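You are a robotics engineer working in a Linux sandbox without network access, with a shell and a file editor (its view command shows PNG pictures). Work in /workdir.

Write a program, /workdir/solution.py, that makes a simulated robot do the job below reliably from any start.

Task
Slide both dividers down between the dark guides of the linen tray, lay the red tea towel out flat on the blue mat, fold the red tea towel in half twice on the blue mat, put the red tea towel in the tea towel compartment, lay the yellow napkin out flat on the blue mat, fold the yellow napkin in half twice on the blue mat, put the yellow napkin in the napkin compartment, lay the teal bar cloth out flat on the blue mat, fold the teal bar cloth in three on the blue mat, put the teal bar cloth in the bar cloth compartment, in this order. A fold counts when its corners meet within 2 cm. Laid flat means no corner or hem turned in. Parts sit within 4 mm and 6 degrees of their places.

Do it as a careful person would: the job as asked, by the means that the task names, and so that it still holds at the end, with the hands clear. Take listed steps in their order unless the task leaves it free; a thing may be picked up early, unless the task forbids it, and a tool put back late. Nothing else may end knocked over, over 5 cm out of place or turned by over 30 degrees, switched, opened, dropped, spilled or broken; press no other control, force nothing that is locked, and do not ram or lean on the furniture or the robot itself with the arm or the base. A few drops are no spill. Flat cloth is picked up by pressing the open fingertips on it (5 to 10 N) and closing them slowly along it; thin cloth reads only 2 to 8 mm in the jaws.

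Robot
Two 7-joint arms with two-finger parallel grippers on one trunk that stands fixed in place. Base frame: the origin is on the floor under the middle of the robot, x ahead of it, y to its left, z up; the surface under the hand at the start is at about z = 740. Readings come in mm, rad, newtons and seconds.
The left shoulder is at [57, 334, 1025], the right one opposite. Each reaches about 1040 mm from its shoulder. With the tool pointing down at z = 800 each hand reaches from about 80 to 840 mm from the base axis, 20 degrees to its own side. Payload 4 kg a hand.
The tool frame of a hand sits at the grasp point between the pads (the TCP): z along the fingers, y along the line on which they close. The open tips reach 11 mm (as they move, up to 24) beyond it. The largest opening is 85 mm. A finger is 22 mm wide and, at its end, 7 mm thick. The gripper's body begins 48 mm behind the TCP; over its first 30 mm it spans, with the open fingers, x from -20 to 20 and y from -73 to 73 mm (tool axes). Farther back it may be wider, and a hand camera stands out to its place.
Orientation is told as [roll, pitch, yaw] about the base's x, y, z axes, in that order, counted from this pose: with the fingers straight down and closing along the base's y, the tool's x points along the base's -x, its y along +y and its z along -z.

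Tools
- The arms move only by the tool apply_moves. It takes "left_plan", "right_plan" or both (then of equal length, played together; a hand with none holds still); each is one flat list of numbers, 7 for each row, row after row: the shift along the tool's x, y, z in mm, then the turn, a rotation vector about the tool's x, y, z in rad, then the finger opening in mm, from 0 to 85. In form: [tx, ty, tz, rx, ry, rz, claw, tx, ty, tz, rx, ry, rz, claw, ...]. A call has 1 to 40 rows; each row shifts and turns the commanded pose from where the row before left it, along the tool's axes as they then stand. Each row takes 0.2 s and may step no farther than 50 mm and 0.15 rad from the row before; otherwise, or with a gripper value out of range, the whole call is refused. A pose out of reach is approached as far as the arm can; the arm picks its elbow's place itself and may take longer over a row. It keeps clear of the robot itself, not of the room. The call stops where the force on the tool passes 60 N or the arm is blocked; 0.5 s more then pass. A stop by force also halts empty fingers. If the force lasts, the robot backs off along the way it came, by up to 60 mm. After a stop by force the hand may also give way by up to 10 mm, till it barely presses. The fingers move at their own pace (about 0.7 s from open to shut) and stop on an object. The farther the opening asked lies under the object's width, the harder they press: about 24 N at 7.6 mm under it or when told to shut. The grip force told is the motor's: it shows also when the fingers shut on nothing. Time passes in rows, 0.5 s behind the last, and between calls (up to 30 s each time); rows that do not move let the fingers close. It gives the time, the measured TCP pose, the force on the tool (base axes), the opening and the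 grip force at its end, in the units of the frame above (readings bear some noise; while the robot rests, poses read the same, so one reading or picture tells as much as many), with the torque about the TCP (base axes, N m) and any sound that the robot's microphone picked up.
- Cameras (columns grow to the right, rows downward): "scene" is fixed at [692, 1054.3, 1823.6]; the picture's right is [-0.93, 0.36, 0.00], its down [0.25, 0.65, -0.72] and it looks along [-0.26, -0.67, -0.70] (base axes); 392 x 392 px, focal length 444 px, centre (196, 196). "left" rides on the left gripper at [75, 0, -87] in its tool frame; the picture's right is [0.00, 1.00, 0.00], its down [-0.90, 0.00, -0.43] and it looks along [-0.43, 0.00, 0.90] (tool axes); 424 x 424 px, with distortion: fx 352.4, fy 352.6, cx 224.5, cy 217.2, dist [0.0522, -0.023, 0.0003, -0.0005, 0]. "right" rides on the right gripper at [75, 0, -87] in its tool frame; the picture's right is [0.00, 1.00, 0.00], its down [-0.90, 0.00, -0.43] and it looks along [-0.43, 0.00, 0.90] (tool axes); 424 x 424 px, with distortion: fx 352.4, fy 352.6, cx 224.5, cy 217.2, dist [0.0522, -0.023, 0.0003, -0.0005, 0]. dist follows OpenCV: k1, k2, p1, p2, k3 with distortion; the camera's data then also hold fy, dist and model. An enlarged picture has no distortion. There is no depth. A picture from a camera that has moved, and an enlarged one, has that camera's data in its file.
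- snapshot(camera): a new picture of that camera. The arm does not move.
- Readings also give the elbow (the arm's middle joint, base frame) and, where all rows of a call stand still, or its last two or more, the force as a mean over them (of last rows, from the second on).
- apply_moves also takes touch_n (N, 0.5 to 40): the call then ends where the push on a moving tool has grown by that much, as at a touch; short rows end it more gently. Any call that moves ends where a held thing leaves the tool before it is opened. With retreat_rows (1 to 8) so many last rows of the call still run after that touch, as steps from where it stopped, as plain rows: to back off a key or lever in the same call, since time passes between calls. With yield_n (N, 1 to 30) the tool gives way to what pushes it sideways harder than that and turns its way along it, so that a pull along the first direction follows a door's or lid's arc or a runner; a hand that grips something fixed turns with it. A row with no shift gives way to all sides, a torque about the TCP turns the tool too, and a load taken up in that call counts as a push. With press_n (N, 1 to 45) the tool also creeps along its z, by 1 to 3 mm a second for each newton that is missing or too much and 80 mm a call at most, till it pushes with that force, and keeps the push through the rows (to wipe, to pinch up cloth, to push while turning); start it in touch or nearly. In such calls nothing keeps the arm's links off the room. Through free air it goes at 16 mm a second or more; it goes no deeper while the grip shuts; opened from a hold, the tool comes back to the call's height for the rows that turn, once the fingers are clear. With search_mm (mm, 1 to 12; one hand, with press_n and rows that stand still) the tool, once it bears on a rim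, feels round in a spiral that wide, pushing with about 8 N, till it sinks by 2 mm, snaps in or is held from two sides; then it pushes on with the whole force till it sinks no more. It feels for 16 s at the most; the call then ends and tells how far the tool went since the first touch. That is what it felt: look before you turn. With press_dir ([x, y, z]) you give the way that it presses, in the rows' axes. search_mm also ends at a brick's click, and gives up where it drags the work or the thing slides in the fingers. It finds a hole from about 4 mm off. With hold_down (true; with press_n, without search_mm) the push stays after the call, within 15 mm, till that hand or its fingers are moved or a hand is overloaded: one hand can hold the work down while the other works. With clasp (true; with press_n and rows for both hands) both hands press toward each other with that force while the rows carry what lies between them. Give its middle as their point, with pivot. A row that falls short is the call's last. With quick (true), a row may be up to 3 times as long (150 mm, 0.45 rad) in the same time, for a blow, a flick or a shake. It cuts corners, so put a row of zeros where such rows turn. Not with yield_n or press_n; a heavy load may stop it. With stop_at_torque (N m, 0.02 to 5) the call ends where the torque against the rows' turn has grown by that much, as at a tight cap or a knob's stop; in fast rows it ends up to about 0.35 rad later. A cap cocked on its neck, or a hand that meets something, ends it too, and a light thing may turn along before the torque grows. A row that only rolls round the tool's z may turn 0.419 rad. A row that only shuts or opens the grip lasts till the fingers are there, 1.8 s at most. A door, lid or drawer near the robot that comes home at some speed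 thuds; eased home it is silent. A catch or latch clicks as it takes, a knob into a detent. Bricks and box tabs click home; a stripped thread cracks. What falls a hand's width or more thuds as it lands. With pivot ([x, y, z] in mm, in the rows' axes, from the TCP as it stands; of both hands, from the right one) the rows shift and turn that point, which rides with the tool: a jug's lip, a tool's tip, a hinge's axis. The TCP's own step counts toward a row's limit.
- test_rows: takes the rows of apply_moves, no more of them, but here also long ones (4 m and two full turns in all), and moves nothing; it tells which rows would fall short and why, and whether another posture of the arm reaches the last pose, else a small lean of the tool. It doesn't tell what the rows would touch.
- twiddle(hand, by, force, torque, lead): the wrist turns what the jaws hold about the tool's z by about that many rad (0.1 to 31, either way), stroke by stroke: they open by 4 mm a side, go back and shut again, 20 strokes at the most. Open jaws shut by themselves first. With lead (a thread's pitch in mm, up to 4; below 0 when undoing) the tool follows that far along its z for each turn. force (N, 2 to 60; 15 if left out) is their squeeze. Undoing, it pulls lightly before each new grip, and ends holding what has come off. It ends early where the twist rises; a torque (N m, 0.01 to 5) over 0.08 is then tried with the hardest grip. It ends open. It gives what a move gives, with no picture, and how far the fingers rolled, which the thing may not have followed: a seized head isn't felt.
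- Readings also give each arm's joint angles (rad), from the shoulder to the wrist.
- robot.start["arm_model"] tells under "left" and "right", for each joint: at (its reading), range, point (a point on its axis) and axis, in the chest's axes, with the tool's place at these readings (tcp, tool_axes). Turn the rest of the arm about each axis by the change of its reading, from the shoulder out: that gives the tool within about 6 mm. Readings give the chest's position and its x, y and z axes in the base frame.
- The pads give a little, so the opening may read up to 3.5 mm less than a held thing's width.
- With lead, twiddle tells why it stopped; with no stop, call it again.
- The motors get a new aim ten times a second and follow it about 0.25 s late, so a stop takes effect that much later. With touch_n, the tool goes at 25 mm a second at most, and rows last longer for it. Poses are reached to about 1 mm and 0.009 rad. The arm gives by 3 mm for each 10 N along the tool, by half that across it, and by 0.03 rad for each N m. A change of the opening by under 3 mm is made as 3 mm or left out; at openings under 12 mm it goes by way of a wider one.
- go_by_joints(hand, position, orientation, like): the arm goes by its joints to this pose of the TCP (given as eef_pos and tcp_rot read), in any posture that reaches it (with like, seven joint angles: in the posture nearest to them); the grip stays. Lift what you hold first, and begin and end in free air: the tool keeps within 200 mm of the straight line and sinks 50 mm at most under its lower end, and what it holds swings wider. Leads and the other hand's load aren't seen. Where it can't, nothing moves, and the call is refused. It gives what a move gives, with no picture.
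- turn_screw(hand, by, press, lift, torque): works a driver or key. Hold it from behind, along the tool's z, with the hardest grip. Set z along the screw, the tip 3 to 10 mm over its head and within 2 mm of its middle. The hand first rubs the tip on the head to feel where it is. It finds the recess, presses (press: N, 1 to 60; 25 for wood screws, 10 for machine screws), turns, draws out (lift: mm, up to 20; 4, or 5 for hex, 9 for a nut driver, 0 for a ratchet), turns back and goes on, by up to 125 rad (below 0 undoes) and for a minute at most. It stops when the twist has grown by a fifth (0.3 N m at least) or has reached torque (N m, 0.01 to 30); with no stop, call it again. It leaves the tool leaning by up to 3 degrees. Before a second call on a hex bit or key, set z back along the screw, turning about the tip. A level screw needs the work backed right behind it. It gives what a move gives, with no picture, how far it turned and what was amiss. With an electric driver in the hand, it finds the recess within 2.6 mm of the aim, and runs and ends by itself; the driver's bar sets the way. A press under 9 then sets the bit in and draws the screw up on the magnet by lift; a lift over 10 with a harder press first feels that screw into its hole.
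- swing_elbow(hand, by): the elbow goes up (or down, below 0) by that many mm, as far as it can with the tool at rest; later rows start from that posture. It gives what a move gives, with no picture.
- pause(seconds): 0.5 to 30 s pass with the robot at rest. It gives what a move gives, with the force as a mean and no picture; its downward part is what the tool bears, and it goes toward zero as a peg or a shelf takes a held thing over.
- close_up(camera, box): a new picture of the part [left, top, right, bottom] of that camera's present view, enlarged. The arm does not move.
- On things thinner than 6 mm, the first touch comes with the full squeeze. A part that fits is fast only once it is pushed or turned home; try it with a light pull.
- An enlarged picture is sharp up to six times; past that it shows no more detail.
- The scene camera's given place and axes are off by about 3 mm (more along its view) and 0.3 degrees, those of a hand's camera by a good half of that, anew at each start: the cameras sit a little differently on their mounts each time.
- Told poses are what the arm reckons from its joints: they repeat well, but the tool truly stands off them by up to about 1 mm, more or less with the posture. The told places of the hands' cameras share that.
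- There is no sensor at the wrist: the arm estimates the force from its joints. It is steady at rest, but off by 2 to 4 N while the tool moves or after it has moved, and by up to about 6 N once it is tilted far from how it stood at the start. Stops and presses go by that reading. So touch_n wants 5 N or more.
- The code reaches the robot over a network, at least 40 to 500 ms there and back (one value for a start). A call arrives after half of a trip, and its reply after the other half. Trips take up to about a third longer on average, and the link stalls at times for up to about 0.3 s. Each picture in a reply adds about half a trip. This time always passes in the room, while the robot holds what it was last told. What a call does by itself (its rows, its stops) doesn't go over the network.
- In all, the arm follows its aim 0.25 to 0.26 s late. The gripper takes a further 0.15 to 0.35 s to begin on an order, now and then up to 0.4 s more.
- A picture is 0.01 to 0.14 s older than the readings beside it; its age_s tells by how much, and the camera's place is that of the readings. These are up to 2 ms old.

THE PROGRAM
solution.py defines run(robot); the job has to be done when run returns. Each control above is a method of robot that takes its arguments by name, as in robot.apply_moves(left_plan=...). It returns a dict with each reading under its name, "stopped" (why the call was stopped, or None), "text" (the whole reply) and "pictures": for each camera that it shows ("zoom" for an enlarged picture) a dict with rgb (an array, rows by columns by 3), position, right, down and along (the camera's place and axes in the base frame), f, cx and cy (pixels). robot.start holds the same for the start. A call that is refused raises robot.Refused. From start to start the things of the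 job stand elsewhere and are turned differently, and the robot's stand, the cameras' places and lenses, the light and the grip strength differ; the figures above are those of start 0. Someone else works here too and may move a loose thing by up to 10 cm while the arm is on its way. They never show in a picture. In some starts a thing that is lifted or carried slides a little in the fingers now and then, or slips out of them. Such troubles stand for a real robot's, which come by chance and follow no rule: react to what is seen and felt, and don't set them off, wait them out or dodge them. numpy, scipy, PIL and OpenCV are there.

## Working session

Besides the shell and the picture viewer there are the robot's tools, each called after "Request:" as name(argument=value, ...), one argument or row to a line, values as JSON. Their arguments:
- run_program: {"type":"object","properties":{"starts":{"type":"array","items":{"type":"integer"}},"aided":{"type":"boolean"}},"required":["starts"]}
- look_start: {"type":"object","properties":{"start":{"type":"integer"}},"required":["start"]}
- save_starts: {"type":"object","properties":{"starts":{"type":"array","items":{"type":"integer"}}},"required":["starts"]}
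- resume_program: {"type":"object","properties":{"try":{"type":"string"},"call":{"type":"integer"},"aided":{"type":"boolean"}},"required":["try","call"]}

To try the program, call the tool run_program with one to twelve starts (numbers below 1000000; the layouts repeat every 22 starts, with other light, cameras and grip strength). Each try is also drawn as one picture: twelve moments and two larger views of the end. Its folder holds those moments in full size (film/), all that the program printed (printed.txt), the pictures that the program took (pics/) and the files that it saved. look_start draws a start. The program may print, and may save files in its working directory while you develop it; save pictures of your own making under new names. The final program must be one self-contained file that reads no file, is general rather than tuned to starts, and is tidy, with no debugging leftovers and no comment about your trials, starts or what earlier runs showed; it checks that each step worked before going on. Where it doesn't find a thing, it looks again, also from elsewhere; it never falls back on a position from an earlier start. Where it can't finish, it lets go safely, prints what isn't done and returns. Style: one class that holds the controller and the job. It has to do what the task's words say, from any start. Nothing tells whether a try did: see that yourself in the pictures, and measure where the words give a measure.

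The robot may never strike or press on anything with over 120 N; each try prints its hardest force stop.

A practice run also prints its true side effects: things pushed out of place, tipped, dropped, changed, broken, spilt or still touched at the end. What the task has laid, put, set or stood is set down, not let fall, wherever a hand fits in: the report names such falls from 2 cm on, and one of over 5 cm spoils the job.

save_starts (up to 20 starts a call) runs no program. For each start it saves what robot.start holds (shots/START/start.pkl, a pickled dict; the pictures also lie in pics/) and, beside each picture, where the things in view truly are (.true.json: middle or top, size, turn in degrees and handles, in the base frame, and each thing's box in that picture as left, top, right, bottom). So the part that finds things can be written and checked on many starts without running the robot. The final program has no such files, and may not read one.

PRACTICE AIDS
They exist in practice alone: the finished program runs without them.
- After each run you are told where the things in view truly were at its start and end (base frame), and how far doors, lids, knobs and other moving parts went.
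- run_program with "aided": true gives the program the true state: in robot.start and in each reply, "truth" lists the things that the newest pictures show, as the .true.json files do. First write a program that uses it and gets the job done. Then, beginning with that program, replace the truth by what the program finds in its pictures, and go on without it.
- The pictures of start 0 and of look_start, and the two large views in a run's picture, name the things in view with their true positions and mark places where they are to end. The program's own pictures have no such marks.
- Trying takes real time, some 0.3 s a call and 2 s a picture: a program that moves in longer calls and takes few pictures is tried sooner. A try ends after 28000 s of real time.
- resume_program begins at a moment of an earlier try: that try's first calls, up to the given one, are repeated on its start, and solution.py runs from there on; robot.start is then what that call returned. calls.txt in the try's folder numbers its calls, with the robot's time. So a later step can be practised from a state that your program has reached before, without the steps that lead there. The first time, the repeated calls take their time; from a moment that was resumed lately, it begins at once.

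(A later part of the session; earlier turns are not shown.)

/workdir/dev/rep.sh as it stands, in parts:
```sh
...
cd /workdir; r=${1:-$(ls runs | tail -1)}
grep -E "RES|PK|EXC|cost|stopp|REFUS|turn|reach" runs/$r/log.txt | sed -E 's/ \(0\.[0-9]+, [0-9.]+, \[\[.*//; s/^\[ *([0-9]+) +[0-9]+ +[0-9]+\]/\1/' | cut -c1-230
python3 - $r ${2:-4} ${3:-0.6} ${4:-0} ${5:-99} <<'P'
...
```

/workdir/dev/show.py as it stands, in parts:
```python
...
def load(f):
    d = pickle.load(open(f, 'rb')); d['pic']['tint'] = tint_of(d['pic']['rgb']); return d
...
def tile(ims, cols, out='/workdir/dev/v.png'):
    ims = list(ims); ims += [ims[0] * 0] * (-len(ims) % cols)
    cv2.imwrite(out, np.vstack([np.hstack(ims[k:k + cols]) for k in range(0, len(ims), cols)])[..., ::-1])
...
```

```bash
cd /workdir; cat dev/layers2.py; sed -n 150,260p dev/dbg.py; ls runs | sed 's/_start.*//' | uniq -c | tail -18
```

```text
import sys, re, glob, ast, numpy as np
for f in sorted(sum([glob.glob(f'/workdir/runs/{g}/log.txt') for g in sys.argv[1].split(',')], [])):
    order = None; on = False
    for l in open(f):
        m = re.search(r'(RES stage \w+ (\w+)|RES put|RES ends|PK \d+ (\w+ \w+)) .*?(\([\d.]+, [\d.]+, \[\[.*?\]\]\))', l)
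        if not m or 'teal' in l: continue
        op, top, P = ast.literal_eval(m[4]); P = np.array(P, float)
        if m[2] == '0':
            far, left = P[:, 0] > P[:, 0].mean(), P[:, 1] > P[:, 1].mean()
            order = [np.flatnonzero((far == a) & (left == b))[0] for a, b in ((1, 0), (0, 0), (0, 1), (1, 1))]
        if m[2] == sys.argv[2]:
            on = True; base = P[order].copy(); print(f.split('/')[-2][-3:], l.split()[-28:][0][:0], 'red' if ' red ' in l else 'yellow')
            if sys.argv[2] == '2': base[:] = base[0]
        if on:
            print('   %-18s' % (m[3] or m[1][4:]), ' '.join('(%3d,%4d,%3d)' % (*(q - b)[:2], q[2] - 742) for q, b in zip(P[order], base)))
            if m[2] not in (None, sys.argv[2]) or 'put' in m[1]: on = False
            else: return True
            c.log('RES', tag, *[local(c, h) for h in (HANDS if tag in ('down', 'over') else [OTHER[cam]] if tag == 'enter' else [cam])], c.true(colour, True))
        return True
    c.hook = hook


class TimeUp(Exception): pass
def flow_hooks(c, limit, peeks=('at tip', 'down', 'in', 'end')):
    """Hooks for whole-flow batches; no new spreading attempt begins after the limit."""
    def spread_of(P, pairs=False):
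        d = np.linalg.norm(P[:, None, :2] - P[None, :, :2], axis=2)
        return np.sort(d + 999 * np.eye(4), 1)[:, 0].round() if pairs else d.max().round()
    def hook(tag, *a):
        colour = getattr(c, 'colour', None)
        if tag == 'view':
            with open(f'view{c.nshot:03d}.pkl', 'wb') as f: pickle.dump(a, f)
        elif tag == 'tip':
            P = np.array(c.true(colour)['own_corners']); k = np.linalg.norm(P - a[0], axis=1).argmin()
            c.log('tip', a[0].round(), 'c%d' % k, 'err', (a[0] - P[k]).round(), 'miss %.1f mf %.2f cost %.2f risk %.2f turn %.2f' % a[1:], 'z', np.sort(P[:, 2]).round())
        elif tag in ('choice', 'flaws', 'pinched', 'shut', 'loose'): c.log('RES', tag, *[short(x) for x in a])
        elif tag == 'taut': c.log('RES taut', short(a[0]))
        elif tag == 'slid': c.log('slid', c.width(a[0]), round(c.pose(a[0])[1] - c.pose(OTHER[a[0]])[1]))
        elif tag == 'ends': c.log('RES ends', *[short(np.round(x).astype(int).tolist()) for x in a], c.true(colour, True))
        elif tag == 'held': c.log('RES held', a[0], c.width(a[0]), c.reading[a[0] + '_grasp_force'])
        elif tag == 'put':
            P = np.array(c.true(colour)['own_corners']); c.log('RES put', colour, *[short(x) for x in a], c.true(colour, True), 'spread', spread_of(P))
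        elif tag == 'stage':
            T = c.true(colour); P = np.array(T['own_corners']) if T else np.zeros((4, 3))
            c.log('RES stage', colour, a[0] if a[1] is not None else 'none', c.true(colour, True), 'pairs', spread_of(P, True), 'spread', spread_of(P))
        if c.truth is not None and 'scoop' in c.stack and tag in ('shut', 'raised', 'pinned', 'held') and tag not in peeks:
            c.robot.snapshot(camera='scene'); c.log('PK', 0, 'scoop', tag, c.true(colour, True))
        if c.truth is not None and 'lift_in_half' in c.stack and tag == 'shut':
            for cam in HANDS: peek(c, 'shut %.1f' % c.width(cam), [cam])
            c.log('PK', c.npeek, 'half shut', c.true(colour, True))
        if tag in peeks and c.truth is not None:
            step = c.stack[-1] if tag != 'in' else c.stack[-2]
            cams = [a[0]] if a else HANDS if tag == 'down' else ['right' if step == 'carry' else 'left']
            for cam in cams: peek(c, f'{step[:7]} {tag}', [cam])
            c.log('PK', c.npeek, step, tag, *[local(c, h) for h in cams], c.true(colour, True))
        return True
    c.hook = hook; c.limit = limit
    inner, do = c.open_in_air, c.do_cloth
    def open_in_air(shape, colour):
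        if time.time() - c.t0 > limit - 360: raise TimeUp
        return inner(shape, colour)
    def do_cloth(colour):
        c.colour = colour; return do(colour)
    c.open_in_air, c.do_cloth = open_in_air, do_cloth

def counter(name='/workdir/dev/count.txt'):
    n = int(open(name).read()) if os.path.exists(name) else 0
    open(name, 'w').write(str(n + 1)); return n
def watch_pinch(c, cam):
    inner = c.work_fingers
    def work_fingers(*a):
        inner(*a); peek(c, 'pinched', [cam]); c.log('PK', c.npeek, 'pinched', c.width(OTHER[cam]), c.true(c.colour, True))
    c.work_fingers = work_fingers

def drop_test(c, n):
    """Let one divider fall into the tray on purpose, to practise getting it out."""
    rng = np.random.default_rng(n); inner, state = c.slide_in, dict(calls=0)
    def slide_in(hold, seat, yaw):
        state['calls'] += 1
        if state['calls'] != 1 + n % 2: return inner(hold, seat, yaw)
        off = np.r_[rng.uniform(-25, 25), [0, 5, -8, 25, 60, 12][n // 2 % 6], 85]
        c.bring_divider('right', hold, seat + off, yaw + rng.normal(0, 0.06)); c.set_fingers(['right'], 9, 9, 30); c.nudge(['right'], [0, 0, 50]); c.grip['right'] = 0; c.set_fingers(['right'], 0)
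        return False
    c.slide_in = slide_in
      1 058
      1 059
      1 060
     12 061
     12 062
     12 063
      1 064
      1 065
      1 066
      1 067
      1 068
      1 069
      1 070
      1 071
      1 072
      1 073
     12 074
     12 075
```

```bash
cd /workdir; cat > dev/layers3.py <<'E'
"""Offsets of leaves 2..4 from leaf 1 at the named moments: layers3.py GLOBS colour"""
import sys, re, glob, ast, numpy as np
rows = []
for f in sorted(sum([glob.glob(f'/workdir/runs/{g}/log.txt') for g in sys.argv[1].split(',')], [])):
    order = None; cur = None; var = ''
    for l in open(f):
        if 'RES variant' in l: var = l.split('RES variant')[1].strip()
        m = re.search(r'(RES stage (\w+) (\w+)|RES put|RES ends|PK \d+ (\w+ \w+)) .*?(\([\d.]+, [\d.]+, \[\[.*?\]\]\))', l)
        if not m or 'teal' in l: continue
        op, top, P = ast.literal_eval(m[5]); P = np.array(P, float)
        if m[3] == '0':
            far, left = P[:, 0] > P[:, 0].mean(), P[:, 1] > P[:, 1].mean()
            order = [np.flatnonzero((far == a) & (left == b))[0] for a, b in ((1, 0), (0, 0), (0, 1), (1, 1))]
        if order is None: continue
        Q = P[order]; Q = Q - Q[0]
        if m[3] == '1': one = Q
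        if m[3] == '2' or m[3] == 'none' and 0.15 < op < 0.36 and cur is None:
            cur = dict(run=f.split('/')[-2], colour=m[2], mat=Q, one=one, var=var); rows.append(cur)
        elif m[3] in ('0', '1', 'none'): cur = None
        if cur is not None and m[4] == 'carry end': cur['end'] = Q
        if cur is not None and 'put' in m[1] and 'put' not in cur: cur['put'] = Q
def sp(Q): return np.linalg.norm(Q[:, None, :2] - Q[None, :, :2], axis=2).max()
def fmt(Q): return ' '.join('(%3d,%3d)' % tuple(q[:2]) for q in Q[1:]) + ' =%2d' % sp(Q)
for r in rows:
    if r['colour'] == sys.argv[2]:
        print(r['run'][:3], r['run'][9:].ljust(3), 'f1 (%3d,%3d)(%3d,%3d)' % (*(r['one'][1] - r['one'][0])[:2], *(r['one'][3] - r['one'][2])[:2]), '| mat', fmt(r['mat']), *(['| put', fmt(r['put'])] if 'put' in r else []), r['var'])
E
python3 dev/layers3.py '06[1-3]_*,07[45]_*' yellow; python3 dev/layers3.py '06[1-3]_*,07[45]_*' red; grep -n "INSET" dev/bak074/p1_head.py dev/p1_head.py
```

```text
061 85  f1 ( -5, 12)(  4, -5) | mat ( -6, 12) (-32,124) (-24,121) =128 
061 88  f1 ( -3, 10)(-21,-22) | mat (-53,-25) (  3,  6) (-92,-24) =99 
061 88  f1 ( -3, 10)(-21,-22) | mat (-93,-66) (-22,  8) ( 26,-24) =126 
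061 91  f1 ( 16, 16)(-55,-27) | mat ( 15, 16) ( 46, 32) ( -8, 38) =56 
062 103 f1 ( -3,  2)(  7, -8) | mat ( -6,  9) ( 51, -5) ( 12, 16) =58 | put ( -9, 14) ( 38, 14) ( -1, 40) =47 
062 103 f1 ( -3,  2)(  7, -8) | mat ( 73,112) (125,165) (-14, -3) =218 
062 105 f1 (  0,  3)(  3, -5) | mat (  1,  4) ( 21,-12) (  3,  2) =25 | put (  1,  3) ( 33,-34) ( 23,-18) =48 
062 111 f1 (  1, -6)(  4,  0) | mat ( -1, -5) (  0, -6) ( -4, -1) = 6 | put (  0, -4) ( -1, -4) ( -5,  2) = 7 
062 96  f1 ( -6, -7)(  2,  6) | mat ( -4, -6) ( -9, -5) (-12, -4) =12 | put (  0, -9) ( 19,-12) ( 19,-11) =22 
062 97  f1 ( 13,  2)(  6, -2) | mat (  9,  9) (  4, -9) ( -6,  5) =18 | put ( 18,  1) ( 12, -6) ( -1, 13) =23 
062 99  f1 ( 13, -4)(  3,  1) | mat ( 14, -4) ( -7, 18) (-13, 23) =38 | put ( 26,-12) (  8, 15) (  4, 19) =38 
062 99  f1 ( 13, -4)(  3,  1) | mat ( 29,-52) ( 51, 94) (-42, 26) =147 
063 109 f1 (  0, -2)( -1, -7) | mat (  0, -2) (  5, -7) ( -4,  7) =16 
063 109 f1 (  0, -2)( -1, -7) | mat ( -1, -1) ( 25,-15) ( 24,  2) =29 
063 109 f1 (  0, -2)( -1, -7) | mat ( -2, -1) ( 27,-25) ( 47,-19) =52 
063 113 f1 ( 15,  1)(  9, -1) | mat ( 12,  1) (  3, -2) (  6,  4) =12 | put (  3, 16) ( -5, 16) ( -3, 20) =20 
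063 115 f1 ( -1,  4)(  2, -9) | mat (  0,  3) (  5, -8) (  5,  2) =12 
063 115 f1 ( -1,  4)(  2, -9) | mat ( -2,  5) ( 26,-19) ( 26,-10) =36 
063 115 f1 ( -1,  4)(  2, -9) | mat ( -2,  4) ( 29,-18) ( 24, -9) =38 
063 115 f1 ( -1,  4)(  2, -9) | mat ( -2,  5) ( 20,-30) ( 19,-19) =41 
063 117 f1 ( -4,-10)(  5,  7) | mat ( -2,-10) ( -6, -2) ( -6, -5) =10 | put (-51,-30) (-49,-33) (-37,-47) =59 
063 117 f1 (  1, -7)(  0,  2) | mat (  1, -6) (  4, -6) ( -3, -1) = 8 | put (  6, -9) (  9, -8) (  3,  0) =12 
063 119 f1 (-11, -6)( 21, -3) | mat (-11, -5) ( -9, -5) (  9,  1) =20 | put (  0,-22) (  1,-23) ( 27,-18) =32 
074 121 f1 ( -5, -6)(  2,  9) | mat ( -3, -7) ( -5,  6) ( -6,  5) =13 | put (  4,-13) (  6, -4) ( 16, -7) =17 
074 123 f1 ( -1,  3)(  4,-10) | mat ( -1,  3) (  7, -3) ( -2, 10) =15 | put ( -1, 17) ( -1, 10) ( -5, 27) =27 
074 125 f1 ( -3,  2)(  1, -6) | mat ( -2,  2) (  2, -8) ( -2,  1) =10 
074 127 f1 ( -3,  4)(  5, -7) | mat ( -1,  4) (  0, -8) ( -1,  3) =12 | put (  5,-10) (  6,-20) ( 18, -6) =20 
074 129 f1 (-42,-26)(  9,-10) | mat (-38,-31) (-34,-11) (-93,145) =184 
074 129 f1 ( -8, -5)(  5,  1) | mat ( -7, -4) (-11,  6) (-20, 14) =24 
074 131 f1 ( -1, -6)(  7,  8) | mat ( -1, -5) (  3, -9) ( -9, -5) =12 | put (  9, -9) ( 21, -9) ( 16, -3) =22 
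074 131 f1 ( -2,  3)(  2, -5) | mat ( -2,  3) (  1, -8) ( -3,  3) =11 | put (  0,  1) (  2, -4) ( -5,  9) =14 
075 133 f1 ( -1, -2)(  2, -3) | mat ( -1, -2) ( -1, -1) (  2,  5) = 7 | put (  6,-13) ( 10,-14) ( 16, -6) =17 
075 135 f1 ( -6,  6)(  5, -8) | mat ( -7,  4) ( -4,  1) ( -7, 14) =15 | put ( -2,-10) (  5,-19) ( 15,-14) =20 
075 137 f1 ( -1,  2)(  1, -6) | mat ( -1,  3) ( -2, -3) (-12,  9) =15 
075 137 f1 (  0, -2)(  4, -9) | mat ( -1, -1) ( -8, -1) ( -9, 12) =15 | put ( 13,-13) ( 11,-11) (  4,  7) =21 
075 139 f1 ( -6,  4)(  7,-11) | mat ( -7,  7) (-12,  6) (-10, 23) =25 | put ( -2,  7) (  3,  6) (  1, 34) =34 
075 141 f1 ( -2, -7)(  3,  3) | mat ( -2, -4) (  6, -6) ( -8,  0) =15 | put (  6,-10) ( 23,-14) ( 18,-10) =26 
061 86  f1 (-19,  2)( 37,-21) | mat (-20,  1) (-17, 33) (-47, 46) =65 
061 86  f1 (-19,  2)( 37,-21) | mat (-20,  1) (-18, 33) (-48, 49) =68 | put (  0,-19) (  0, 11) ( 59,237) =262 
061 87  f1 (  7,-10)(-14,  4) | mat (  7,-10) ( 13,  9) ( -5,  9) =22 
061 87  f1 (  7,-10)(-14,  4) | mat (  6,-10) ( 12, 10) ( -5, 11) =23 | put (  9,-12) ( 15, 11) ( -4, 18) =32 
061 90  f1 ( 21,  2)(  5,  1) | mat ( 20,  2) (  4, 21) ( -2, 33) =38 
061 90  f1 ( 21,  2)(  5,  1) | mat ( 20,  2) (  4, 22) ( -2, 34) =38 | put ( 27,  1) ( 20, 28) (  0,240) =240 
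061 93  f1 ( 11,  0)(-20,  6) | mat ( 11, -1) ( 18, 10) ( -7, 24) =30 
061 93  f1 ( 11,  0)(-20,  6) | mat ( 11, -1) ( 18, 10) ( -7, 24) =30 | put ( 18,  3) ( 28, 19) (  2, 36) =36 
062 105 f1 ( -4, -2)(  4,  0) | mat ( -4, -2) (  4,  1) ( -9,  7) =14 
062 105 f1 ( -4, -2)(  4,  0) | mat ( -4, -2) (  3,  2) ( -9,  9) =13 | put ( -6,  6) (  2,  8) (  5, 11) =12 
062 96  f1 ( -2,  0)(  3, -6) | mat ( -3,  0) (  8, -2) ( -7,  9) =18 
062 96  f1 ( -2,  0)(  3, -6) | mat ( -3,  0) (  8, -1) ( -8, 12) =20 | put ( -1, 11) ( 17, -6) ( 21,  2) =24 
063 104 f1 ( -4, -5)(  1,  0) | mat ( -3, -5) (-11, 17) (-14, 19) =26 
063 104 f1 ( -4, -5)(  1,  0) | mat ( -3, -5) (-10, 17) (-13, 19) =26 | put ( -1, -2) ( -1, 30) ( -1, 36) =38 
063 108 f1 (-15, -7)(  1,  4) | mat (-14, -8) (-23,  7) (-41, 16) =44 
063 108 f1 (-15, -7)(  1,  4) | mat (-14, -7) (-23,  8) (-41, 17) =44 | put (-35,-15) (-39,  7) (-46, 14) =48 
063 110 f1 (-10,  6)(  3, -5) | mat (-10,  4) (-13,  0) (-11,  9) =14 
063 110 f1 (-10,  6)(  3, -5) | mat (-10,  5) ( -6,  4) (-23, 34) =41 
063 110 f1 (-10,  6)(  3, -5) | mat (-10,  5) ( -6,  3) (-23, 33) =40 
063 110 f1 (-10,  6)(  3, -5) | mat (-10,  5) ( -6,  3) (-22, 33) =39 
063 112 f1 (  8,  0)(  1, -2) | mat (  7, -1) (  8, -2) ( -5,  8) =16 
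063 112 f1 (  8,  0)(  1, -2) | mat (  7, -1) (  7, -1) ( -6,  9) =16 | put (  9,  1) ( 15,  2) ( 13, 15) =19 
063 113 f1 ( 15,  1)(  9, -1) | mat (  9,-16) (-26, 74) (  4,-15) =96 
063 118 f1 (-27, -9)(  7,  1) | mat (-27,-11) (-34,  4) (-48, 18) =51 
063 118 f1 (-27, -9)(  7,  1) | mat (-27,-12) (-33, 12) (-60, 38) =71 
063 118 f1 (-27, -9)(  7,  1) | mat (-27,-12) (-34, 13) (-61, 38) =71 | put ( -9, -3) (-10, 31) (-29,195) =199 
063 119 f1 (-11, -6)( 21, -3) | mat (-97,-84) (  3,-38) (-26, 26) =130 
074 120 f1 ( -2, -6)(  2,  1) | mat ( -1, -5) ( -2,  1) (-25, 17) =32 
074 120 f1 ( -3, -5)(  7,  2) | mat ( -3, -5) ( -2, -4) ( -8,  0) = 8 
074 124 f1 ( -4, -5)(  2, -1) | mat ( -4, -5) ( -2,-11) ( -2, -8) =11 
074 124 f1 ( -4, -5)(  2, -1) | mat ( -4, -5) ( -1,-11) ( -2, -7) =11 | put (  5, -8) (  8,-13) (  7, -7) =15 
074 130 f1 ( -3,  0)(  3, -1) | mat ( -3,  0) ( -7,174) (-27, 35) =174 
075 132 f1 ( -2,  4)(  2, -4) | mat ( -3,  3) ( -6, -8) ( -9, -1) =11 
075 132 f1 ( -2,  4)(  2, -4) | mat ( -2,  3) ( -5, -8) ( -8, -1) =11 | put (-15, 12) (-19, -1) (-21,  4) =21 
075 133 f1 (-27,  4)(  1, -5) | mat (-27,  3) (-33,  0) (-35, 10) =36 
075 138 f1 (  1,  5)(  2, -4) | mat (  0,  5) (  9, -5) ( -4,  7) =17 
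075 138 f1 (  1,  5)(  2, -4) | mat (  0,  5) ( 10, -5) ( -4,  8) =19 | put ( -1,  5) ( 11,  1) ( -4, 17) =21 
075 140 f1 ( -2, -1)(  2, -5) | mat ( -3, -2) ( -7, -2) ( -8,  6) =10 
075 140 f1 ( -2, -1)(  2, -5) | mat ( -3, -2) ( -7, -2) ( -8,  6) =10 | put (  0,  2) (  0, -9) (  0,  1) =11 
075 141 f1 (-29, -9)(  3, -1) | mat ( -4, -3) ( -7,  4) (-14, 14) =19 
dev/bak074/p1_head.py:39:INSET = 37.0                # from a folded cloth's open side to where its end is held
dev/p1_head.py:42:INSET = 50.0                # from a folded cloth's open side to where its end is held
```

```bash
cd /workdir; cat dev/peeks.py; grep -n "PK" runs/075_start141/log.txt | grep -v "PK 0" | cut -c1-90 | head -30; grep -n "PK" runs/075_start135/log.txt | grep -v "PK 0" | cut -c1-90 | head -30
```

```text
"""peeks.py RUNGLOB regex cols size : tile the peeks whose PK log lines match."""
import sys, re; sys.path.insert(0, '/workdir/dev')
from show import *
ims = []; size = int(sys.argv[4])
for d in sorted(sum([glob.glob(f'/workdir/runs/{g}') for g in sys.argv[1].split(',')], [])):
    for l in open(d + '/log.txt'):
        m = re.search(r'PK (\d+) (.*)', l)
        if m and re.search(sys.argv[2], m.group(2)):
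            n = int(m.group(1))
            for k in ([n - 1, n] if ' down ' in l else [n]):
                im = cv2.resize(cv2.imread(f'{d}/peek{k:02d}.png')[..., ::-1], (size, size)); cv2.putText(im, f'{d[-2:]}/{k}', (5, size - 8), 0, .6, (0, 255, 0), 2); ims.append(im)
            if len(sys.argv) > 5: print(d[-2:], m.group(0)[:int(sys.argv[5])])
tile(ims, int(sys.argv[3]))
219:[204   345  519] PK 1 take_tip at tip r w37.9 c0 [11, -2, 0] (0.13, 1146.0, [[459, 51,
265:[249   417  715] PK 2 take_tip at tip l w38.4 c2 [26, -4, -4] (0.11, 1219.0, [[439, -5
302:[270   480  885] PK 4 lay_out down l w1.5 c2 [21, 1, -5] r w1.5 c1 [20, 0, -20] (0.94,
323:[281   507  932] PK 6 half shut (0.88, 759.0, [[297, -86, 750], [537, -80, 744], [542,
360:[300   536  990] PK 7 scoop lift l w56.0 c3 [-99, -46, -28] (0.44, 800.0, [[384, -78, 
365:[305   540 1004] PK 8 fold_end_over in l w56.4 c3 [-56, -42, -20] (0.47, 775.0, [[384,
377:[315   554 1052] PK 9 fold_end_over end l w2.0 c3 [-53, 22, -17] (0.25, 783.0, [[383, 
415:[332   580 1103] PK 10 scoop lift l w3.6 c3 [-62, -67, 62] (0.18, 814.0, [[379, -90, 7
420:[337   584 1118] PK 11 carry in r w56.4 c3 [-44, 39, -39] (0.2, 795.0, [[371, -85, 754
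432:[348   601 1184] PK 12 carry end r w2.8 c3 [-42, 5, -38] (0.25, 788.0, [[430, -424, 76
502:[409   696 1412] PK 13 take_tip at tip r w38.4 c1 [22, -2, -14] (0.12, 1220.0, [[472, 
590:[463   889 1841] PK 15 lay_out down l w1.5 c0 [17, -1, -10] r w1.5 c3 [53, -13, 0] (0.
611:[474   911 1874] PK 17 half shut (0.89, 762.0, [[543, 211, 743], [301, 217, 743], [291
648:[493   938 1928] PK 18 scoop lift l w56.0 c1 [-96, -50, -33] (0.45, 800.0, [[358, 247,
653:[498   942 1940] PK 19 fold_end_over in l w56.4 c1 [-56, -42, -32] (0.46, 777.0, [[363
665:[508   956 1990] PK 20 fold_end_over end l w2.4 c1 [-54, 27, -6] (0.26, 785.0, [[379, 
181:[180   350  603] PK 1 take_tip at tip r w38.5 c1 [23, -5, -6] (0.16, 1087.0, [[437, 1,
220:[202   434  817] PK 3 lay_out down l w2.9 c0 [22, 0, -30] r w2.9 c1 [24, -1, -6] (0.95
245:[214   457  858] PK 4 fold_in_three end l w10.4 c0 [19, 31, 4] (0.38, 783.0, [[546, 12
276:[228   487  945] PK 5 carry_strip end r w13.3 c1 [49, -21, 3] (0.17, 815.0, [[369, -41
322:[261   563 1103] PK 6 take_tip at tip r w38.5 c0 [21, -1, -13] (0.11, 1146.0, [[400, -
359:[282   645 1300] PK 8 lay_out down l w2.2 c1 [10, -1, -22] r w1.4 c0 [20, 0, -14] (0.9
380:[293   668 1330] PK 10 half shut (0.88, 764.0, [[542, -147, 743], [544, 126, 744], [30
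417:[312   703 1392] PK 11 scoop lift l w56.2 c1 [-93, -45, -19] (0.46, 794.0, [[388, -181
422:[317   709 1406] PK 12 fold_end_over in l w56.2 c1 [-68, -41, -12] (0.49, 767.0, [[389
434:[327   727 1454] PK 13 fold_end_over end l w2.2 c1 [-71, 19, -6] (0.26, 785.0, [[388, 
472:[344   757 1505] PK 14 scoop lift l w7.9 c1 [-41, -78, 51] (0.21, 819.0, [[378, -184, 
477:[349   762 1522] PK 15 carry in r w56.2 c1 [-54, 33, -19] (0.21, 788.0, [[364, -181, 7
489:[360   783 1599] PK 16 carry end r w2.9 c1 [-57, 5, -16] (0.23, 780.0, [[426, -501, 74
539:[397   861 1761] PK 17 take_tip at tip r w37.4 c0 [14, 2, -20] (0.12, 1224.0, [[474, -
571:[418   905 1867] PK 18 take_tip at tip l w38.2 c2 [20, -5, -7] (0.11, 1369.0, [[439, -
643:[461  1100 2311] PK 20 lay_out down l w2.2 c0 [32, 6, -46] r w1.4 c3 [21, 15, 7] (0.82
```

```bash
cd /workdir; cat > dev/t10.py <<'E'
import sys, re; sys.path.insert(0, '/workdir/dev')
from show import *
ims = []
for run, ks in [('075_start141', (10, 11, 12)), ('075_start135', (14, 15, 16))]:
    for k in ks: ims.append(cv2.imread(f'/workdir/runs/{run}/peek{k:02d}.png')[..., ::-1])
    f = sorted(glob.glob(f'/workdir/runs/{run}/shot*_is_put_away.pkl'))
    import pickle
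    for g in f:
        d = pickle.load(open(g, 'rb'))
        t = [t for t in d['truth'] if 'yellow' in t['name']]
        if t and t[0]['own_corners'][0][1] < -250 and t[0]['top_z'] < 790:
            ims.append(cv2.resize(d['pic']['rgb'], (424, 424))); break
tile(ims, 4)
E
python3 dev/t10.py
```

```text
(no output)
```

View /workdir/dev/v.png

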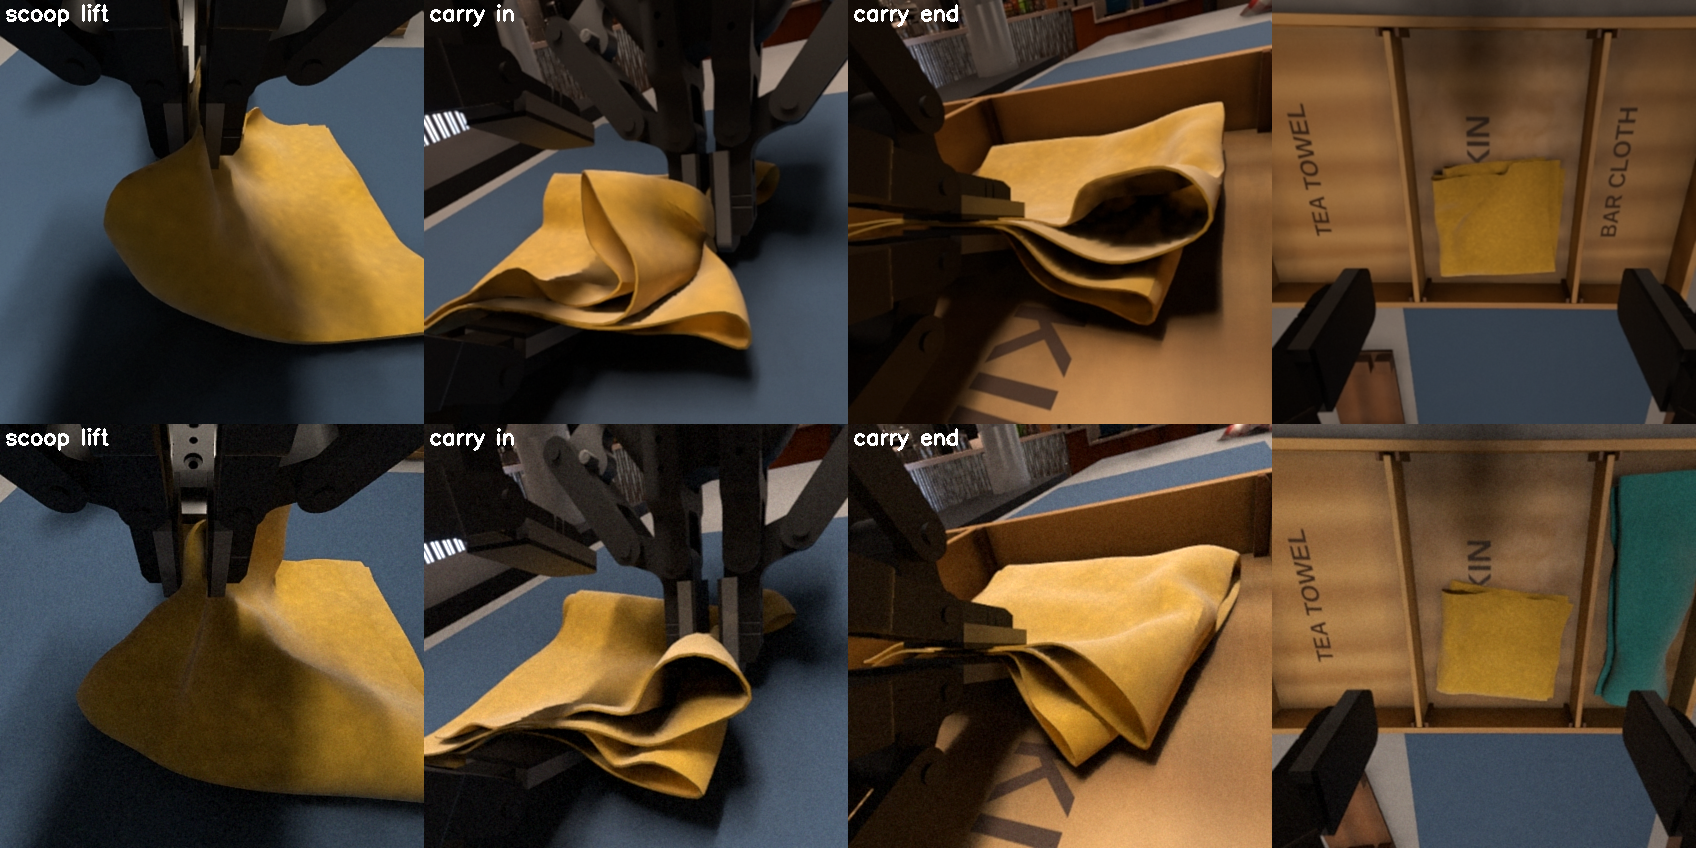

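```bash
cd /workdir; for d in runs/06[4-9]_* runs/07[0-3]_*; do echo "== $d"; ls $d | grep -v -E "shot|look|view" | tr '\n' ' ' | cut -c1-200; echo; grep -E "RES|PK" $d/log.txt | cut -c16-190 | tail -12; done 2>&1 | cut -c1-200 | head -150
```

```text
== runs/064_start1
calls.txt film film.png log.txt pics printed.txt solution.py 

== runs/065_start109
calls.txt film film.png log.txt peek01.png peek02.png peek03.png peek04.png peek05.png pics printed.txt solution.py 

] RES variant {'rock': 0.05}
] PK 1 pinched 3.5 (0.23, 774.0, [[330, -77, 750], [322, -60, 747], [327, -70, 743], [327, -71, 744]])
] PK 2 scoop lift l w3.2 c1 [-44, -88, 56] (0.19, 817.0, [[333, -85, 750], [325, -69, 747], [330, -79, 743], [329, -80, 744]])
] PK 3 scoop pinned l w3.2 c1 [-57, -104, 23] (0.23, 787.0, [[336, -85, 751], [328, -70, 747], [332, -79, 743], [331, -81, 744]])
] PK 4 carry in r w56.3 c1 [-40, 27, -25] (0.22, 788.0, [[334, -77, 770], [327, -65, 761], [327, -75, 752], [328, -76, 753]])
] RES held right 2.9 42.7
] PK 5 carry end r w2.9 c1 [-37, -1, -23] (0.24, 785.0, [[437, -419, 785], [432, -408, 776], [433, -421, 764], [429, -417, 775]])
] RES put yellow -8.66 [-1.13  3.78] 0.93 (0.25, 770.0, [[439, -430, 754], [431, -412, 752], [432, -425, 749], [432, -427, 750]]) spread 20.0
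== runs/066_start109
calls.txt film film.png log.txt peek01.png peek02.png peek03.png peek04.png pics printed.txt solution.py 

] RES variant {'rock': -0.03}
] PK 1 pinched 1.6 (0.25, 767.0, [[337, -76, 750], [329, -60, 747], [332, -69, 743], [331, -70, 744]])
] PK 2 scoop lift l w1.6 c1 [-21, -108, 50] (0.24, 801.0, [[316, -65, 748], [311, -47, 745], [298, -52, 743], [298, -53, 744]])
] PK 3 scoop pinned l w1.6 c1 [-32, -116, 12] (0.26, 771.0, [[314, -63, 750], [313, -45, 748], [296, -49, 743], [295, -50, 744]])
] PK 4 carry in r w56.0 c1 [-54, 19, 16] (0.27, 770.0, [[304, -43, 751], [308, -28, 747], [277, -8, 743], [276, -9, 744]])
] RES held right 1.6 42.5
== runs/067_start109
calls.txt film film.png log.txt peek01.png peek02.png peek03.png peek04.png pics printed.txt solution.py 

] RES variant {'rock': 0.05, 'bite': 36}
] PK 1 pinched 1.9 (0.25, 766.0, [[338, -77, 751], [331, -60, 747], [332, -69, 743], [332, -70, 744]])
] PK 2 scoop lift l w1.9 c1 [-26, -108, 47] (0.25, 800.0, [[313, -68, 750], [308, -50, 748], [307, -59, 743], [306, -60, 744]])
] PK 3 scoop pinned l w1.9 c1 [-39, -118, 18] (0.26, 773.0, [[329, -68, 752], [324, -51, 747], [303, -52, 743], [302, -53, 744]])
] PK 4 carry in r w56.0 c1 [-44, 28, -2] (0.27, 772.0, [[325, -61, 757], [322, -46, 749], [279, -24, 743], [276, -22, 743]])
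] RES held right 1.9 42.9
== runs/068_start109
calls.txt film film.png log.txt peek01.png peek02.png peek03.png peek04.png pics printed.txt solution.py 

] RES variant {'rock': 0.08, 'bite': 52}
] PK 1 pinched 4.5 (0.23, 772.0, [[326, -77, 750], [319, -61, 747], [323, -71, 743], [323, -72, 744]])
] PK 2 scoop pinned l w2.9 c1 [-51, -107, 20] (0.23, 786.0, [[324, -80, 750], [318, -64, 747], [321, -74, 743], [321, -75, 744]])
] PK 3 carry in r w56.3 c1 [-50, 30, -15] (0.22, 785.0, [[320, -74, 760], [316, -60, 753], [317, -70, 746], [318, -71, 747]])
] RES held right 2.9 42.6
] PK 4 carry end r w2.9 c1 [-50, 0, -12] (0.25, 780.0, [[419, -412, 780], [417, -399, 771], [418, -412, 762], [419, -412, 764]])
] RES put yellow -8.51 [-3.07  7.34] 0.99 (0.26, 769.0, [[419, -419, 756], [415, -400, 752], [417, -415, 749], [416, -418, 750]]) spread 19.0
== runs/069_start109
calls.txt film film.png log.txt peek01.png peek02.png peek03.png pics printed.txt solution.py 

] RES variant {'rock': 0.13, 'bite': 52}
] PK 1 pinched 1.9 (0.24, 767.0, [[332, -92, 750], [327, -76, 748], [325, -85, 743], [324, -87, 744]])
] PK 2 scoop pinned l w1.9 c1 [-62, -99, 22] (0.25, 776.0, [[331, -92, 750], [327, -75, 748], [323, -86, 743], [322, -88, 744]])
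] PK 3 carry in r w56.3 c1 [-42, 29, -27] (0.25, 776.0, [[328, -81, 768], [325, -68, 761], [321, -86, 743], [321, -87, 744]])
] RES held right 1.6 42.5
== runs/070_start109
calls.txt film film.png log.txt peek01.png peek02.png peek03.png peek04.png pics printed.txt solution.py 

] RES variant {'rock': 0.08, 'bite': 42}
] PK 1 pinched 1.9 (0.24, 766.0, [[332, -72, 749], [324, -55, 747], [328, -65, 743], [327, -66, 744]])
] PK 2 scoop pinned l w1.9 c1 [-37, -115, 16] (0.25, 777.0, [[324, -66, 749], [319, -49, 746], [289, -42, 743], [288, -42, 744]])
] PK 3 carry in r w56.3 c1 [-43, 17, -7] (0.24, 776.0, [[325, -55, 769], [322, -45, 760], [285, -32, 743], [284, -33, 744]])
] RES held right 3.2 42.7
] PK 4 carry end r w2.9 c0 [-38, -2, -18] (0.23, 782.0, [[431, -403, 774], [426, -393, 766], [408, -368, 748], [408, -383, 748]])
] RES put yellow 8.09 [4.26 7.1 ] 0.86 (0.24, 783.0, [[433, -409, 768], [428, -393, 760], [408, -368, 748], [408, -383, 748]]) spread 48.0
== runs/071_start109
calls.txt film film.png log.txt peek01.png peek02.png pics printed.txt solution.py 

] RES variant {'rock': 0.04, 'bite': 60}
] PK 1 pinched 10.2 (0.21, 780.0, [[336, -78, 748], [326, -63, 745], [333, -71, 743], [332, -72, 744]])
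] PK lifted (0.24, 818.0, [[330, -83, 749], [322, -68, 745], [324, -75, 743], [323, -76, 744]]) 10.2 56.3
== runs/072_start109
calls.txt film film.png log.txt peek01.png peek02.png pics printed.txt solution.py 

] RES variant {'rock': 0.1, 'bite': 60}
] PK 1 pinched 2.6 (0.22, 777.0, [[329, -82, 748], [326, -67, 746], [322, -76, 743], [321, -76, 744]])
] PK lifted (0.21, 818.0, [[332, -83, 748], [328, -69, 745], [319, -75, 743], [318, -76, 744]]) 2.6 56.3
== runs/073_start109
calls.txt film film.png log.txt peek01.png peek02.png peek03.png pics printed.txt solution.py 

] RES variant {'rock': 0.06, 'bite': 66}
] PK 1 pinched 3.2 (0.2, 780.0, [[339, -80, 749], [330, -63, 747], [334, -73, 743], [333, -74, 744]])
] PK 2 carry in r w56.3 c1 [-37, 26, -25] (0.18, 787.0, [[340, -76, 773], [331, -63, 762], [334, -76, 758], [333, -76, 759]])
] RES held right 2.9 43.5
] PK 3 carry end r w2.9 c1 [-27, -2, -23] (0.22, 785.0, [[450, -422, 785], [441, -408, 777], [440, -415, 777], [441, -417, 781]])
] RES put yellow -13.03 [-5.05  6.35] 0.83 (0.23, 776.0, [[454, -434, 755], [441, -415, 751], [442, -427, 749], [446, -431, 750]]) spread 23.0
```

```bash
cd /workdir; cat dev/sum2.sh; for s in 132 134 136 142; do echo "=== $s"; grep -E "RES (choice|stage|taut|flaws)|PK [0-9]+ (take_tip|lay_out)|> (hang_up|trace_hem|give_up|hand_over|do_cloth)|< (trace_hem|take_tip|hang_up|choose)|left the tool|slid " runs/075_start$s/log.txt | sed -E 's/\(([0-9.]+), [0-9.]+, \[\[.*//; s/<shape[^>]*>//; s/    \. apply.*(left the tool).*/LEFT/; s/\[ *[0-9]+ +([0-9]+) +[0-9]+\]/\1/' | cut -c1-150 | awk '/do_cloth red/{p=1} /do_cloth (yellow|teal)/{p=0} p' | grep -v "^[0-9]* < choose" | tr '\n' '|' | sed 's/|[0-9]* slid / s/g' | tr '|' '\n'; done
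```

```text
#!/bin/bash
# sum2.sh RUN starts... : compact flow summary
r=$1; shift
for n in "$@"; do echo "=== $n"; python3 - /workdir/runs/${r}_start$n/log.txt <<'PY'
import sys, re
out = []; on = False; fl = ''
for l in open(sys.argv[1]):
    m = re.match(r'\[ *(\d+) +(\d+) +\d+\] (.*)', l)
    if not m: continue
    c, t, s = m.groups()
    if s.startswith('> do_cloth'): on = True; out.append(f'\n{t} {s[11:]}:')
    if not on: continue
    if s.startswith('> open_in_air'): out.append(f'\n  [{c}/{t}] air')
    elif s.startswith('< hang_up'): out.append('hang' + s[10])
    elif s.startswith('RES choice'): out.append('tip' + ('!' if 'sure: True' in s else '?'))
    elif s.startswith('< take_tip False'): out.append('MISS')
    elif s.startswith('< hand_over False'): out.append('OVERFAIL')
    elif s.startswith('> trace_hem'): out.append('tr')
    elif s.startswith('< trace_hem'): out[-1] += '=' + s[12:15]
    elif s.startswith('< lay_out'): out.append('lay' + s[10])
    elif s.startswith('> give_up'): out.append('giveup')
    elif 'left the tool' in s: out.append('LEFT')
    elif s.startswith('RES flaws'): fl += s[10:].replace(' ', '')
    elif s.startswith('RES stage'):
        w = s.split(); out.append(f"\n     [{c}/{t}] S{w[3]} {w[4][1:-1]} {fl} {s[s.index('pairs'):]}"); fl = ''
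    elif s.startswith('RES pinched'): out.append('p' + s[12:].replace(' ', ''))
    elif s.startswith('RES held'): out.append('held' + s.split()[3])
    elif s.startswith('> slide '): out.append('slide')
    elif s.startswith('RES put'): out.append('PUT ' + s[s.index('['):s.index(']') + 1] + ' ' + s[s.index('spread'):])
    elif s.startswith(('EXC', 'REFUSED', 'RES time')): out.append(s[:80])
print(' '.join(out))
PY
done
=== 132
341 > do_cloth red
344 > hang_up  red
367 < hang_up left
397 RES choice {yaw: -0.16, spot: [ -22.25  -47.21 -268.5 ], roll: -0.14, slant: 0.28, cost: 1.52, risk: 0.00, sure: True}
405 PK 1 take_tip at tip r w38.0 c0 [20, -3, -21] 
407 < take_tip True
407 > hand_over right red
415 > trace_hem left red [273.00, 412.00] 26 0.83 s1.7 27 s0.0 44 s1.7 27 s1.7 42 s1.7 56 s2.0 70 s0.0 84 s1.7 63
479 < trace_hem 273.00
479 > hand_over left red
487 > trace_hem right red [412.00] 26 0.55 s1.7 -70 s1.7 -84 s1.7 -97 s1.7 -112 s1.7 -126 s0.0 -140 s1.7 -119
538 < trace_hem 412.00
543 RES taut 364.41
548 RES taut 368.11
552 PK 3 lay_out down l w1.7 c1 [21, 1, -20] r w1.7 c2 [22, 0, -29] 
560 RES flaws [0.46, 0.36, 0.32, 0.42]
560 RES stage red 0 
584 RES flaws [13.67, 0.35, 0.46, 10.77]
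584 RES flaws [0.07, 0.27, 0.38]
584 RES stage red 1 
625 RES flaws [9.68, 0.39, 25.92]
625 RES flaws [0.34, 0.39, 0.80]
625 RES stage red 2 
643 RES flaws [0.45, 0.37, 0.83]
643 RES stage red 2 
702 > hang_up  red
718 < hang_up right
747 RES choice {yaw: -2.11, spot: [ -43.29   33.98 -127.64], roll: -0.28, slant: 0.46, cost: 3.22, risk: 0.55, sure: False}
758 PK 12 take_tip at tip l w38.3 c3 [-64, 85, 34] 
759 < take_tip True
759 > hand_over left red
811 RES choice {yaw: -0.17, spot: [  48.31  -22.9  -201.98], roll: 0.00, slant: 0.29, cost: 1.78, risk: 0.00, sure: False}
820 PK 13 take_tip at tip r w38.3 c3 [1, 13, 7] 
821 < take_tip True
821 > hand_over right red
880 RES choice {yaw: -2.63, spot: [  49.82  -17.27 -322.78], roll: -0.14, slant: 0.68, cost: 2.38, risk: 0.30, sure: False}
891 PK 14 take_tip at tip l w37.7 c3 [20, 5, 15] 
894 < take_tip False
926 RES choice {yaw: -2.33, spot: [  51.02    5.64 -323.36], roll: -0.00, slant: 0.59, cost: 2.30, risk: 0.25, sure: False}
936 PK 15 take_tip at tip l w38.3 c2 [14, 18, -7] 
938 < take_tip True
938 > hand_over left red
957 > give_up_hold
975 RES flaws [23.22, 1.53, 1.77, 20.75]
975 RES stage red none 
=== 134
180 > do_cloth red
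182 > hang_up  red
206 < hang_up left
223 RES choice {yaw: 2.23, spot: [ -41.7    -9.76 -336.25], roll: -0.28, slant: 0.93, cost: 2.11, risk: 0.10, sure: False}
234 PK 1 take_tip at tip r w38.1 c1 [24, 5, -21] 
236 < take_tip True
236 > hand_over right red
303 > give_up_hold
324 RES flaws [22.61, 2.46, 2.35, 19.25]
324 RES stage red none 
324 > hang_up  red
347 < hang_up left
364 RES choice {yaw: 3.02, spot: [ -65.5     8.04 -237.69], roll: 0.28, slant: 0.37, cost: 0.72, risk: 0.00, sure: True}
372 PK 2 take_tip at tip r w38.1 c0 [20, -2, -20] 
374 < take_tip True
374 > hand_over right red
381 > trace_hem left red [273.00, 412.00] 26 0.92 s2.1 28 s0.0 43 s2.1 29 s2.1 43 s2.1 55 s0.0 70 s2.1 49
444 < trace_hem 273.00
444 > hand_over left red
452 > trace_hem right red [412.00] 26 0.55 s2.1 -67 s2.4 -83 s0.0 -98 s2.1 -78
498 < trace_hem 412.00
503 RES taut 352.61
508 RES taut 365.12
512 PK 4 lay_out down l w1.5 c1 [22, 0, -9] r w2.1 c2 [29, 11, -27] 
520 RES flaws [0.69, 0.84, 1.10, 1.00]
520 RES stage red none 
520 > hang_up  red
546 < hang_up left
580 RES choice {yaw: 2.31, spot: [  43.37   47.57 -309.26], roll: 0.56, slant: 0.95, cost: 2.11, risk: 0.10, sure: False}
591 PK 5 take_tip at tip r w38.4 c2 [-16, 13, 12] 
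593 < take_tip True
593 > hand_over right red
632 RES choice {yaw: -3.71, spot: [  29.56   15.28 -426.24], roll: 0.00, slant: 0.49, cost: 0.94, risk: 0.00, sure: True}
641 PK 6 take_tip at tip l w38.4 c0 [26, 0, -6] 
643 < take_tip True
643 > hand_over left red
650 > trace_hem right red [273.00, 412.00] 26 1.04
661 LEFT s9.6 -21
669 LEFT s8.4 5
669 > trace_hem right red [273.00, 412.00] 46 0.74 s2.4 -23 s0.0 -38 s2.1 -22 s0.0 -36 s2.4 -16 s2.1 -7
727 < trace_hem 273.00
727 > hand_over right red
734 > trace_hem left red [412.00] 26 0.55
750 LEFT s9.3 37 s2.7 22 s2.7 37 s2.7 52 s2.7 65 s2.7 80 s0.0 93 s2.4 75 s2.4 62
830 > trace_hem left red [412.00] 46 0.25 s8.7 64 s2.1 20 s2.1 33 s2.1 47 s2.4 61 s2.4 76 s0.0 89 s2.1 69
906 < trace_hem 412.00
911 RES taut 327.86
916 RES taut 328.86
920 PK 8 lay_out down l w2.1 c2 [64, -20, 8] r w2.1 c1 [13, -25, -9] 
927 RES flaws [5.21, 1.14, 1.20, 5.66]
927 RES stage red none 
=== 136
150 > do_cloth red
152 > hang_up  red
176 < hang_up left
214 > give_up_hold
233 RES flaws [22.77, 1.97, 2.10, 19.12]
233 RES stage red none 
233 > hang_up  red
265 < hang_up left
283 RES choice {yaw: 2.38, spot: [  14.14  -16.8  -297.83], roll: -0.60, slant: 0.22, cost: 3.18, risk: 0.35, sure: False}
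294 PK 1 take_tip at tip r w38.4 c1 [20, -56, 5] 
296 < take_tip True
296 > hand_over right red
337 RES choice {yaw: -2.34, spot: [  41.93  -40.89 -419.83], roll: 0.14, slant: 0.97, cost: 1.28, risk: 0.50, sure: False}
348 PK 2 take_tip at tip l w38.0 c3 [29, -63, 13] 
351 < take_tip False
373 RES choice {yaw: -2.34, spot: [  34.22  -46.4  -420.29], roll: 0.28, slant: 0.93, cost: 1.53, risk: 0.45, sure: False}
383 PK 3 take_tip at tip l w38.4 c3 [36, -57, 7] 
386 < take_tip False
421 RES choice {yaw: -2.19, spot: [  52.84  -34.22 -372.74], roll: -0.42, slant: 0.94, cost: 2.64, risk: 0.30, sure: False}
432 PK 4 take_tip at tip l w38.4 c2 [-45, -6, -102] 
436 < take_tip False
436 > give_up_hold
457 RES flaws [22.99, 3.14, 2.32, 21.42]
457 RES stage red none 
457 > hang_up  red
485 < hang_up left
520 RES choice {yaw: 2.86, spot: [  37.65   -4.75 -279.56], roll: -0.14, slant: 0.48, cost: 0.51, risk: 0.30, sure: False}
532 PK 5 take_tip at tip r w38.4 c2 [19, 2, -33] 
534 < take_tip True
534 > hand_over right red
585 RES choice {yaw: -2.50, spot: [  -3.37  -32.66 -425.71], roll: -0.00, slant: 0.59, cost: 1.05, risk: 0.45, sure: False}
597 PK 6 take_tip at tip l w38.4 c0 [25, -15, -10] 
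599 < take_tip True
599 > hand_over left red
639 RES choice {yaw: 1.58, spot: [ -16.71   58.26 -429.1 ], roll: -0.28, slant: 0.65, cost: 1.51, risk: 0.20, sure: False}
653 PK 7 take_tip at tip r w38.0 c2 [10, -23, 6] 
655 < take_tip True
655 > hand_over right red
694 RES choice {yaw: -3.01, spot: [  -8.2   -17.85 -394.43], roll: -0.28, slant: 0.37, cost: 2.73, risk: 0.15, sure: False}
703 PK 8 take_tip at tip l w38.4 c0 [54, -39, 6] 
705 < take_tip True
705 > hand_over left red
723 > give_up_hold
741 RES flaws [22.98, 2.61, 5.63, 18.63]
741 RES stage red none 
741 > hang_up  red
764 < hang_up left
790 RES choice {yaw: 0.31, spot: [ -16.16  -49.44 -210.39], roll: -0.14, slant: 0.48, cost: 1.07, risk: 0.00, sure: True}
800 PK 9 take_tip at tip r w38.4 c0 [22, -20, 5] 
803 < take_tip False
848 RES choice {yaw: 2.74, spot: [  31.13   37.39 -215.76], roll: 0.00, slant: 1.09, cost: 1.50, risk: 0.35, sure: False}
860 PK 10 take_tip at tip r w38.0 c0 [10, -6, 22] 
864 < take_tip False
888 RES choice {yaw: 3.41, spot: [ -34.71   -0.8  -175.74], roll: -0.28, slant: 0.84, cost: 1.83, risk: 0.05, sure: False}
901 PK 11 take_tip at tip r w38.4 c1 [21, -2, -14] 
902 < take_tip True
902 > hand_over right red
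=== 142
578 > do_cloth red
580 > hang_up  red
605 < hang_up left
655 RES choice {yaw: 0.98, spot: [  15.83  -23.43 -360.93], roll: -0.28, slant: 0.46, cost: 0.80, risk: 0.40, sure: False}
667 PK 1 take_tip at tip r w38.4 c1 [-7, -16, -2] 
670 < take_tip True
670 > hand_over right red
745 > give_up_hold
769 RES flaws [22.90, 1.71, 1.27, 20.62]
769 RES stage red none 
769 > hang_up  red
799 < hang_up left
848 RES choice {yaw: 2.24, spot: [  43.24  -20.62 -189.18], roll: -0.60, slant: 0.29, cost: 1.82, risk: 0.30, sure: False}
860 PK 2 take_tip at tip r w38.1 c3 [10, -17, -3] 
864 < take_tip False
893 RES choice {yaw: 5.00, spot: [  16.08   -9.6  -208.35], roll: -0.60, slant: 0.63, cost: 2.17, risk: 0.45, sure: False}
906 PK 3 take_tip at tip r w37.8 c2 [-6, -7, -7] 
912 < take_tip True
912 > hand_over right red
962 RES choice {yaw: -3.55, spot: [  30.83  -13.49 -377.28], roll: 0.42, slant: 0.94, cost: 1.73, risk: 0.20, sure: False}
977 PK 4 take_tip at tip l w38.1 c1 [26, -59, 35] 
981 < take_tip False
1010 RES choice {yaw: -3.32, spot: [  25.69  -20.88 -381.28], roll: 0.60, slant: 0.57, cost: 1.72, risk: 0.20, sure: False}
1024 PK 5 take_tip at tip l w38.1 c1 [23, -47, 43] 
1029 < take_tip False
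1029 > give_up_hold
1050 RES flaws [24.67, 2.24, 1.51, 23.60]
1050 RES stage red none 
1050 > hang_up  red
1073 < hang_up left
1130 RES choice {yaw: 2.83, spot: [  27.59   -2.5  -376.47], roll: 0.14, slant: 0.38, cost: 0.84, risk: 0.45, sure: False}
1145 PK 6 take_tip at tip r w38.1 c0 [2, 4, 22] 
1147 < take_tip True
1147 > hand_over right red
```

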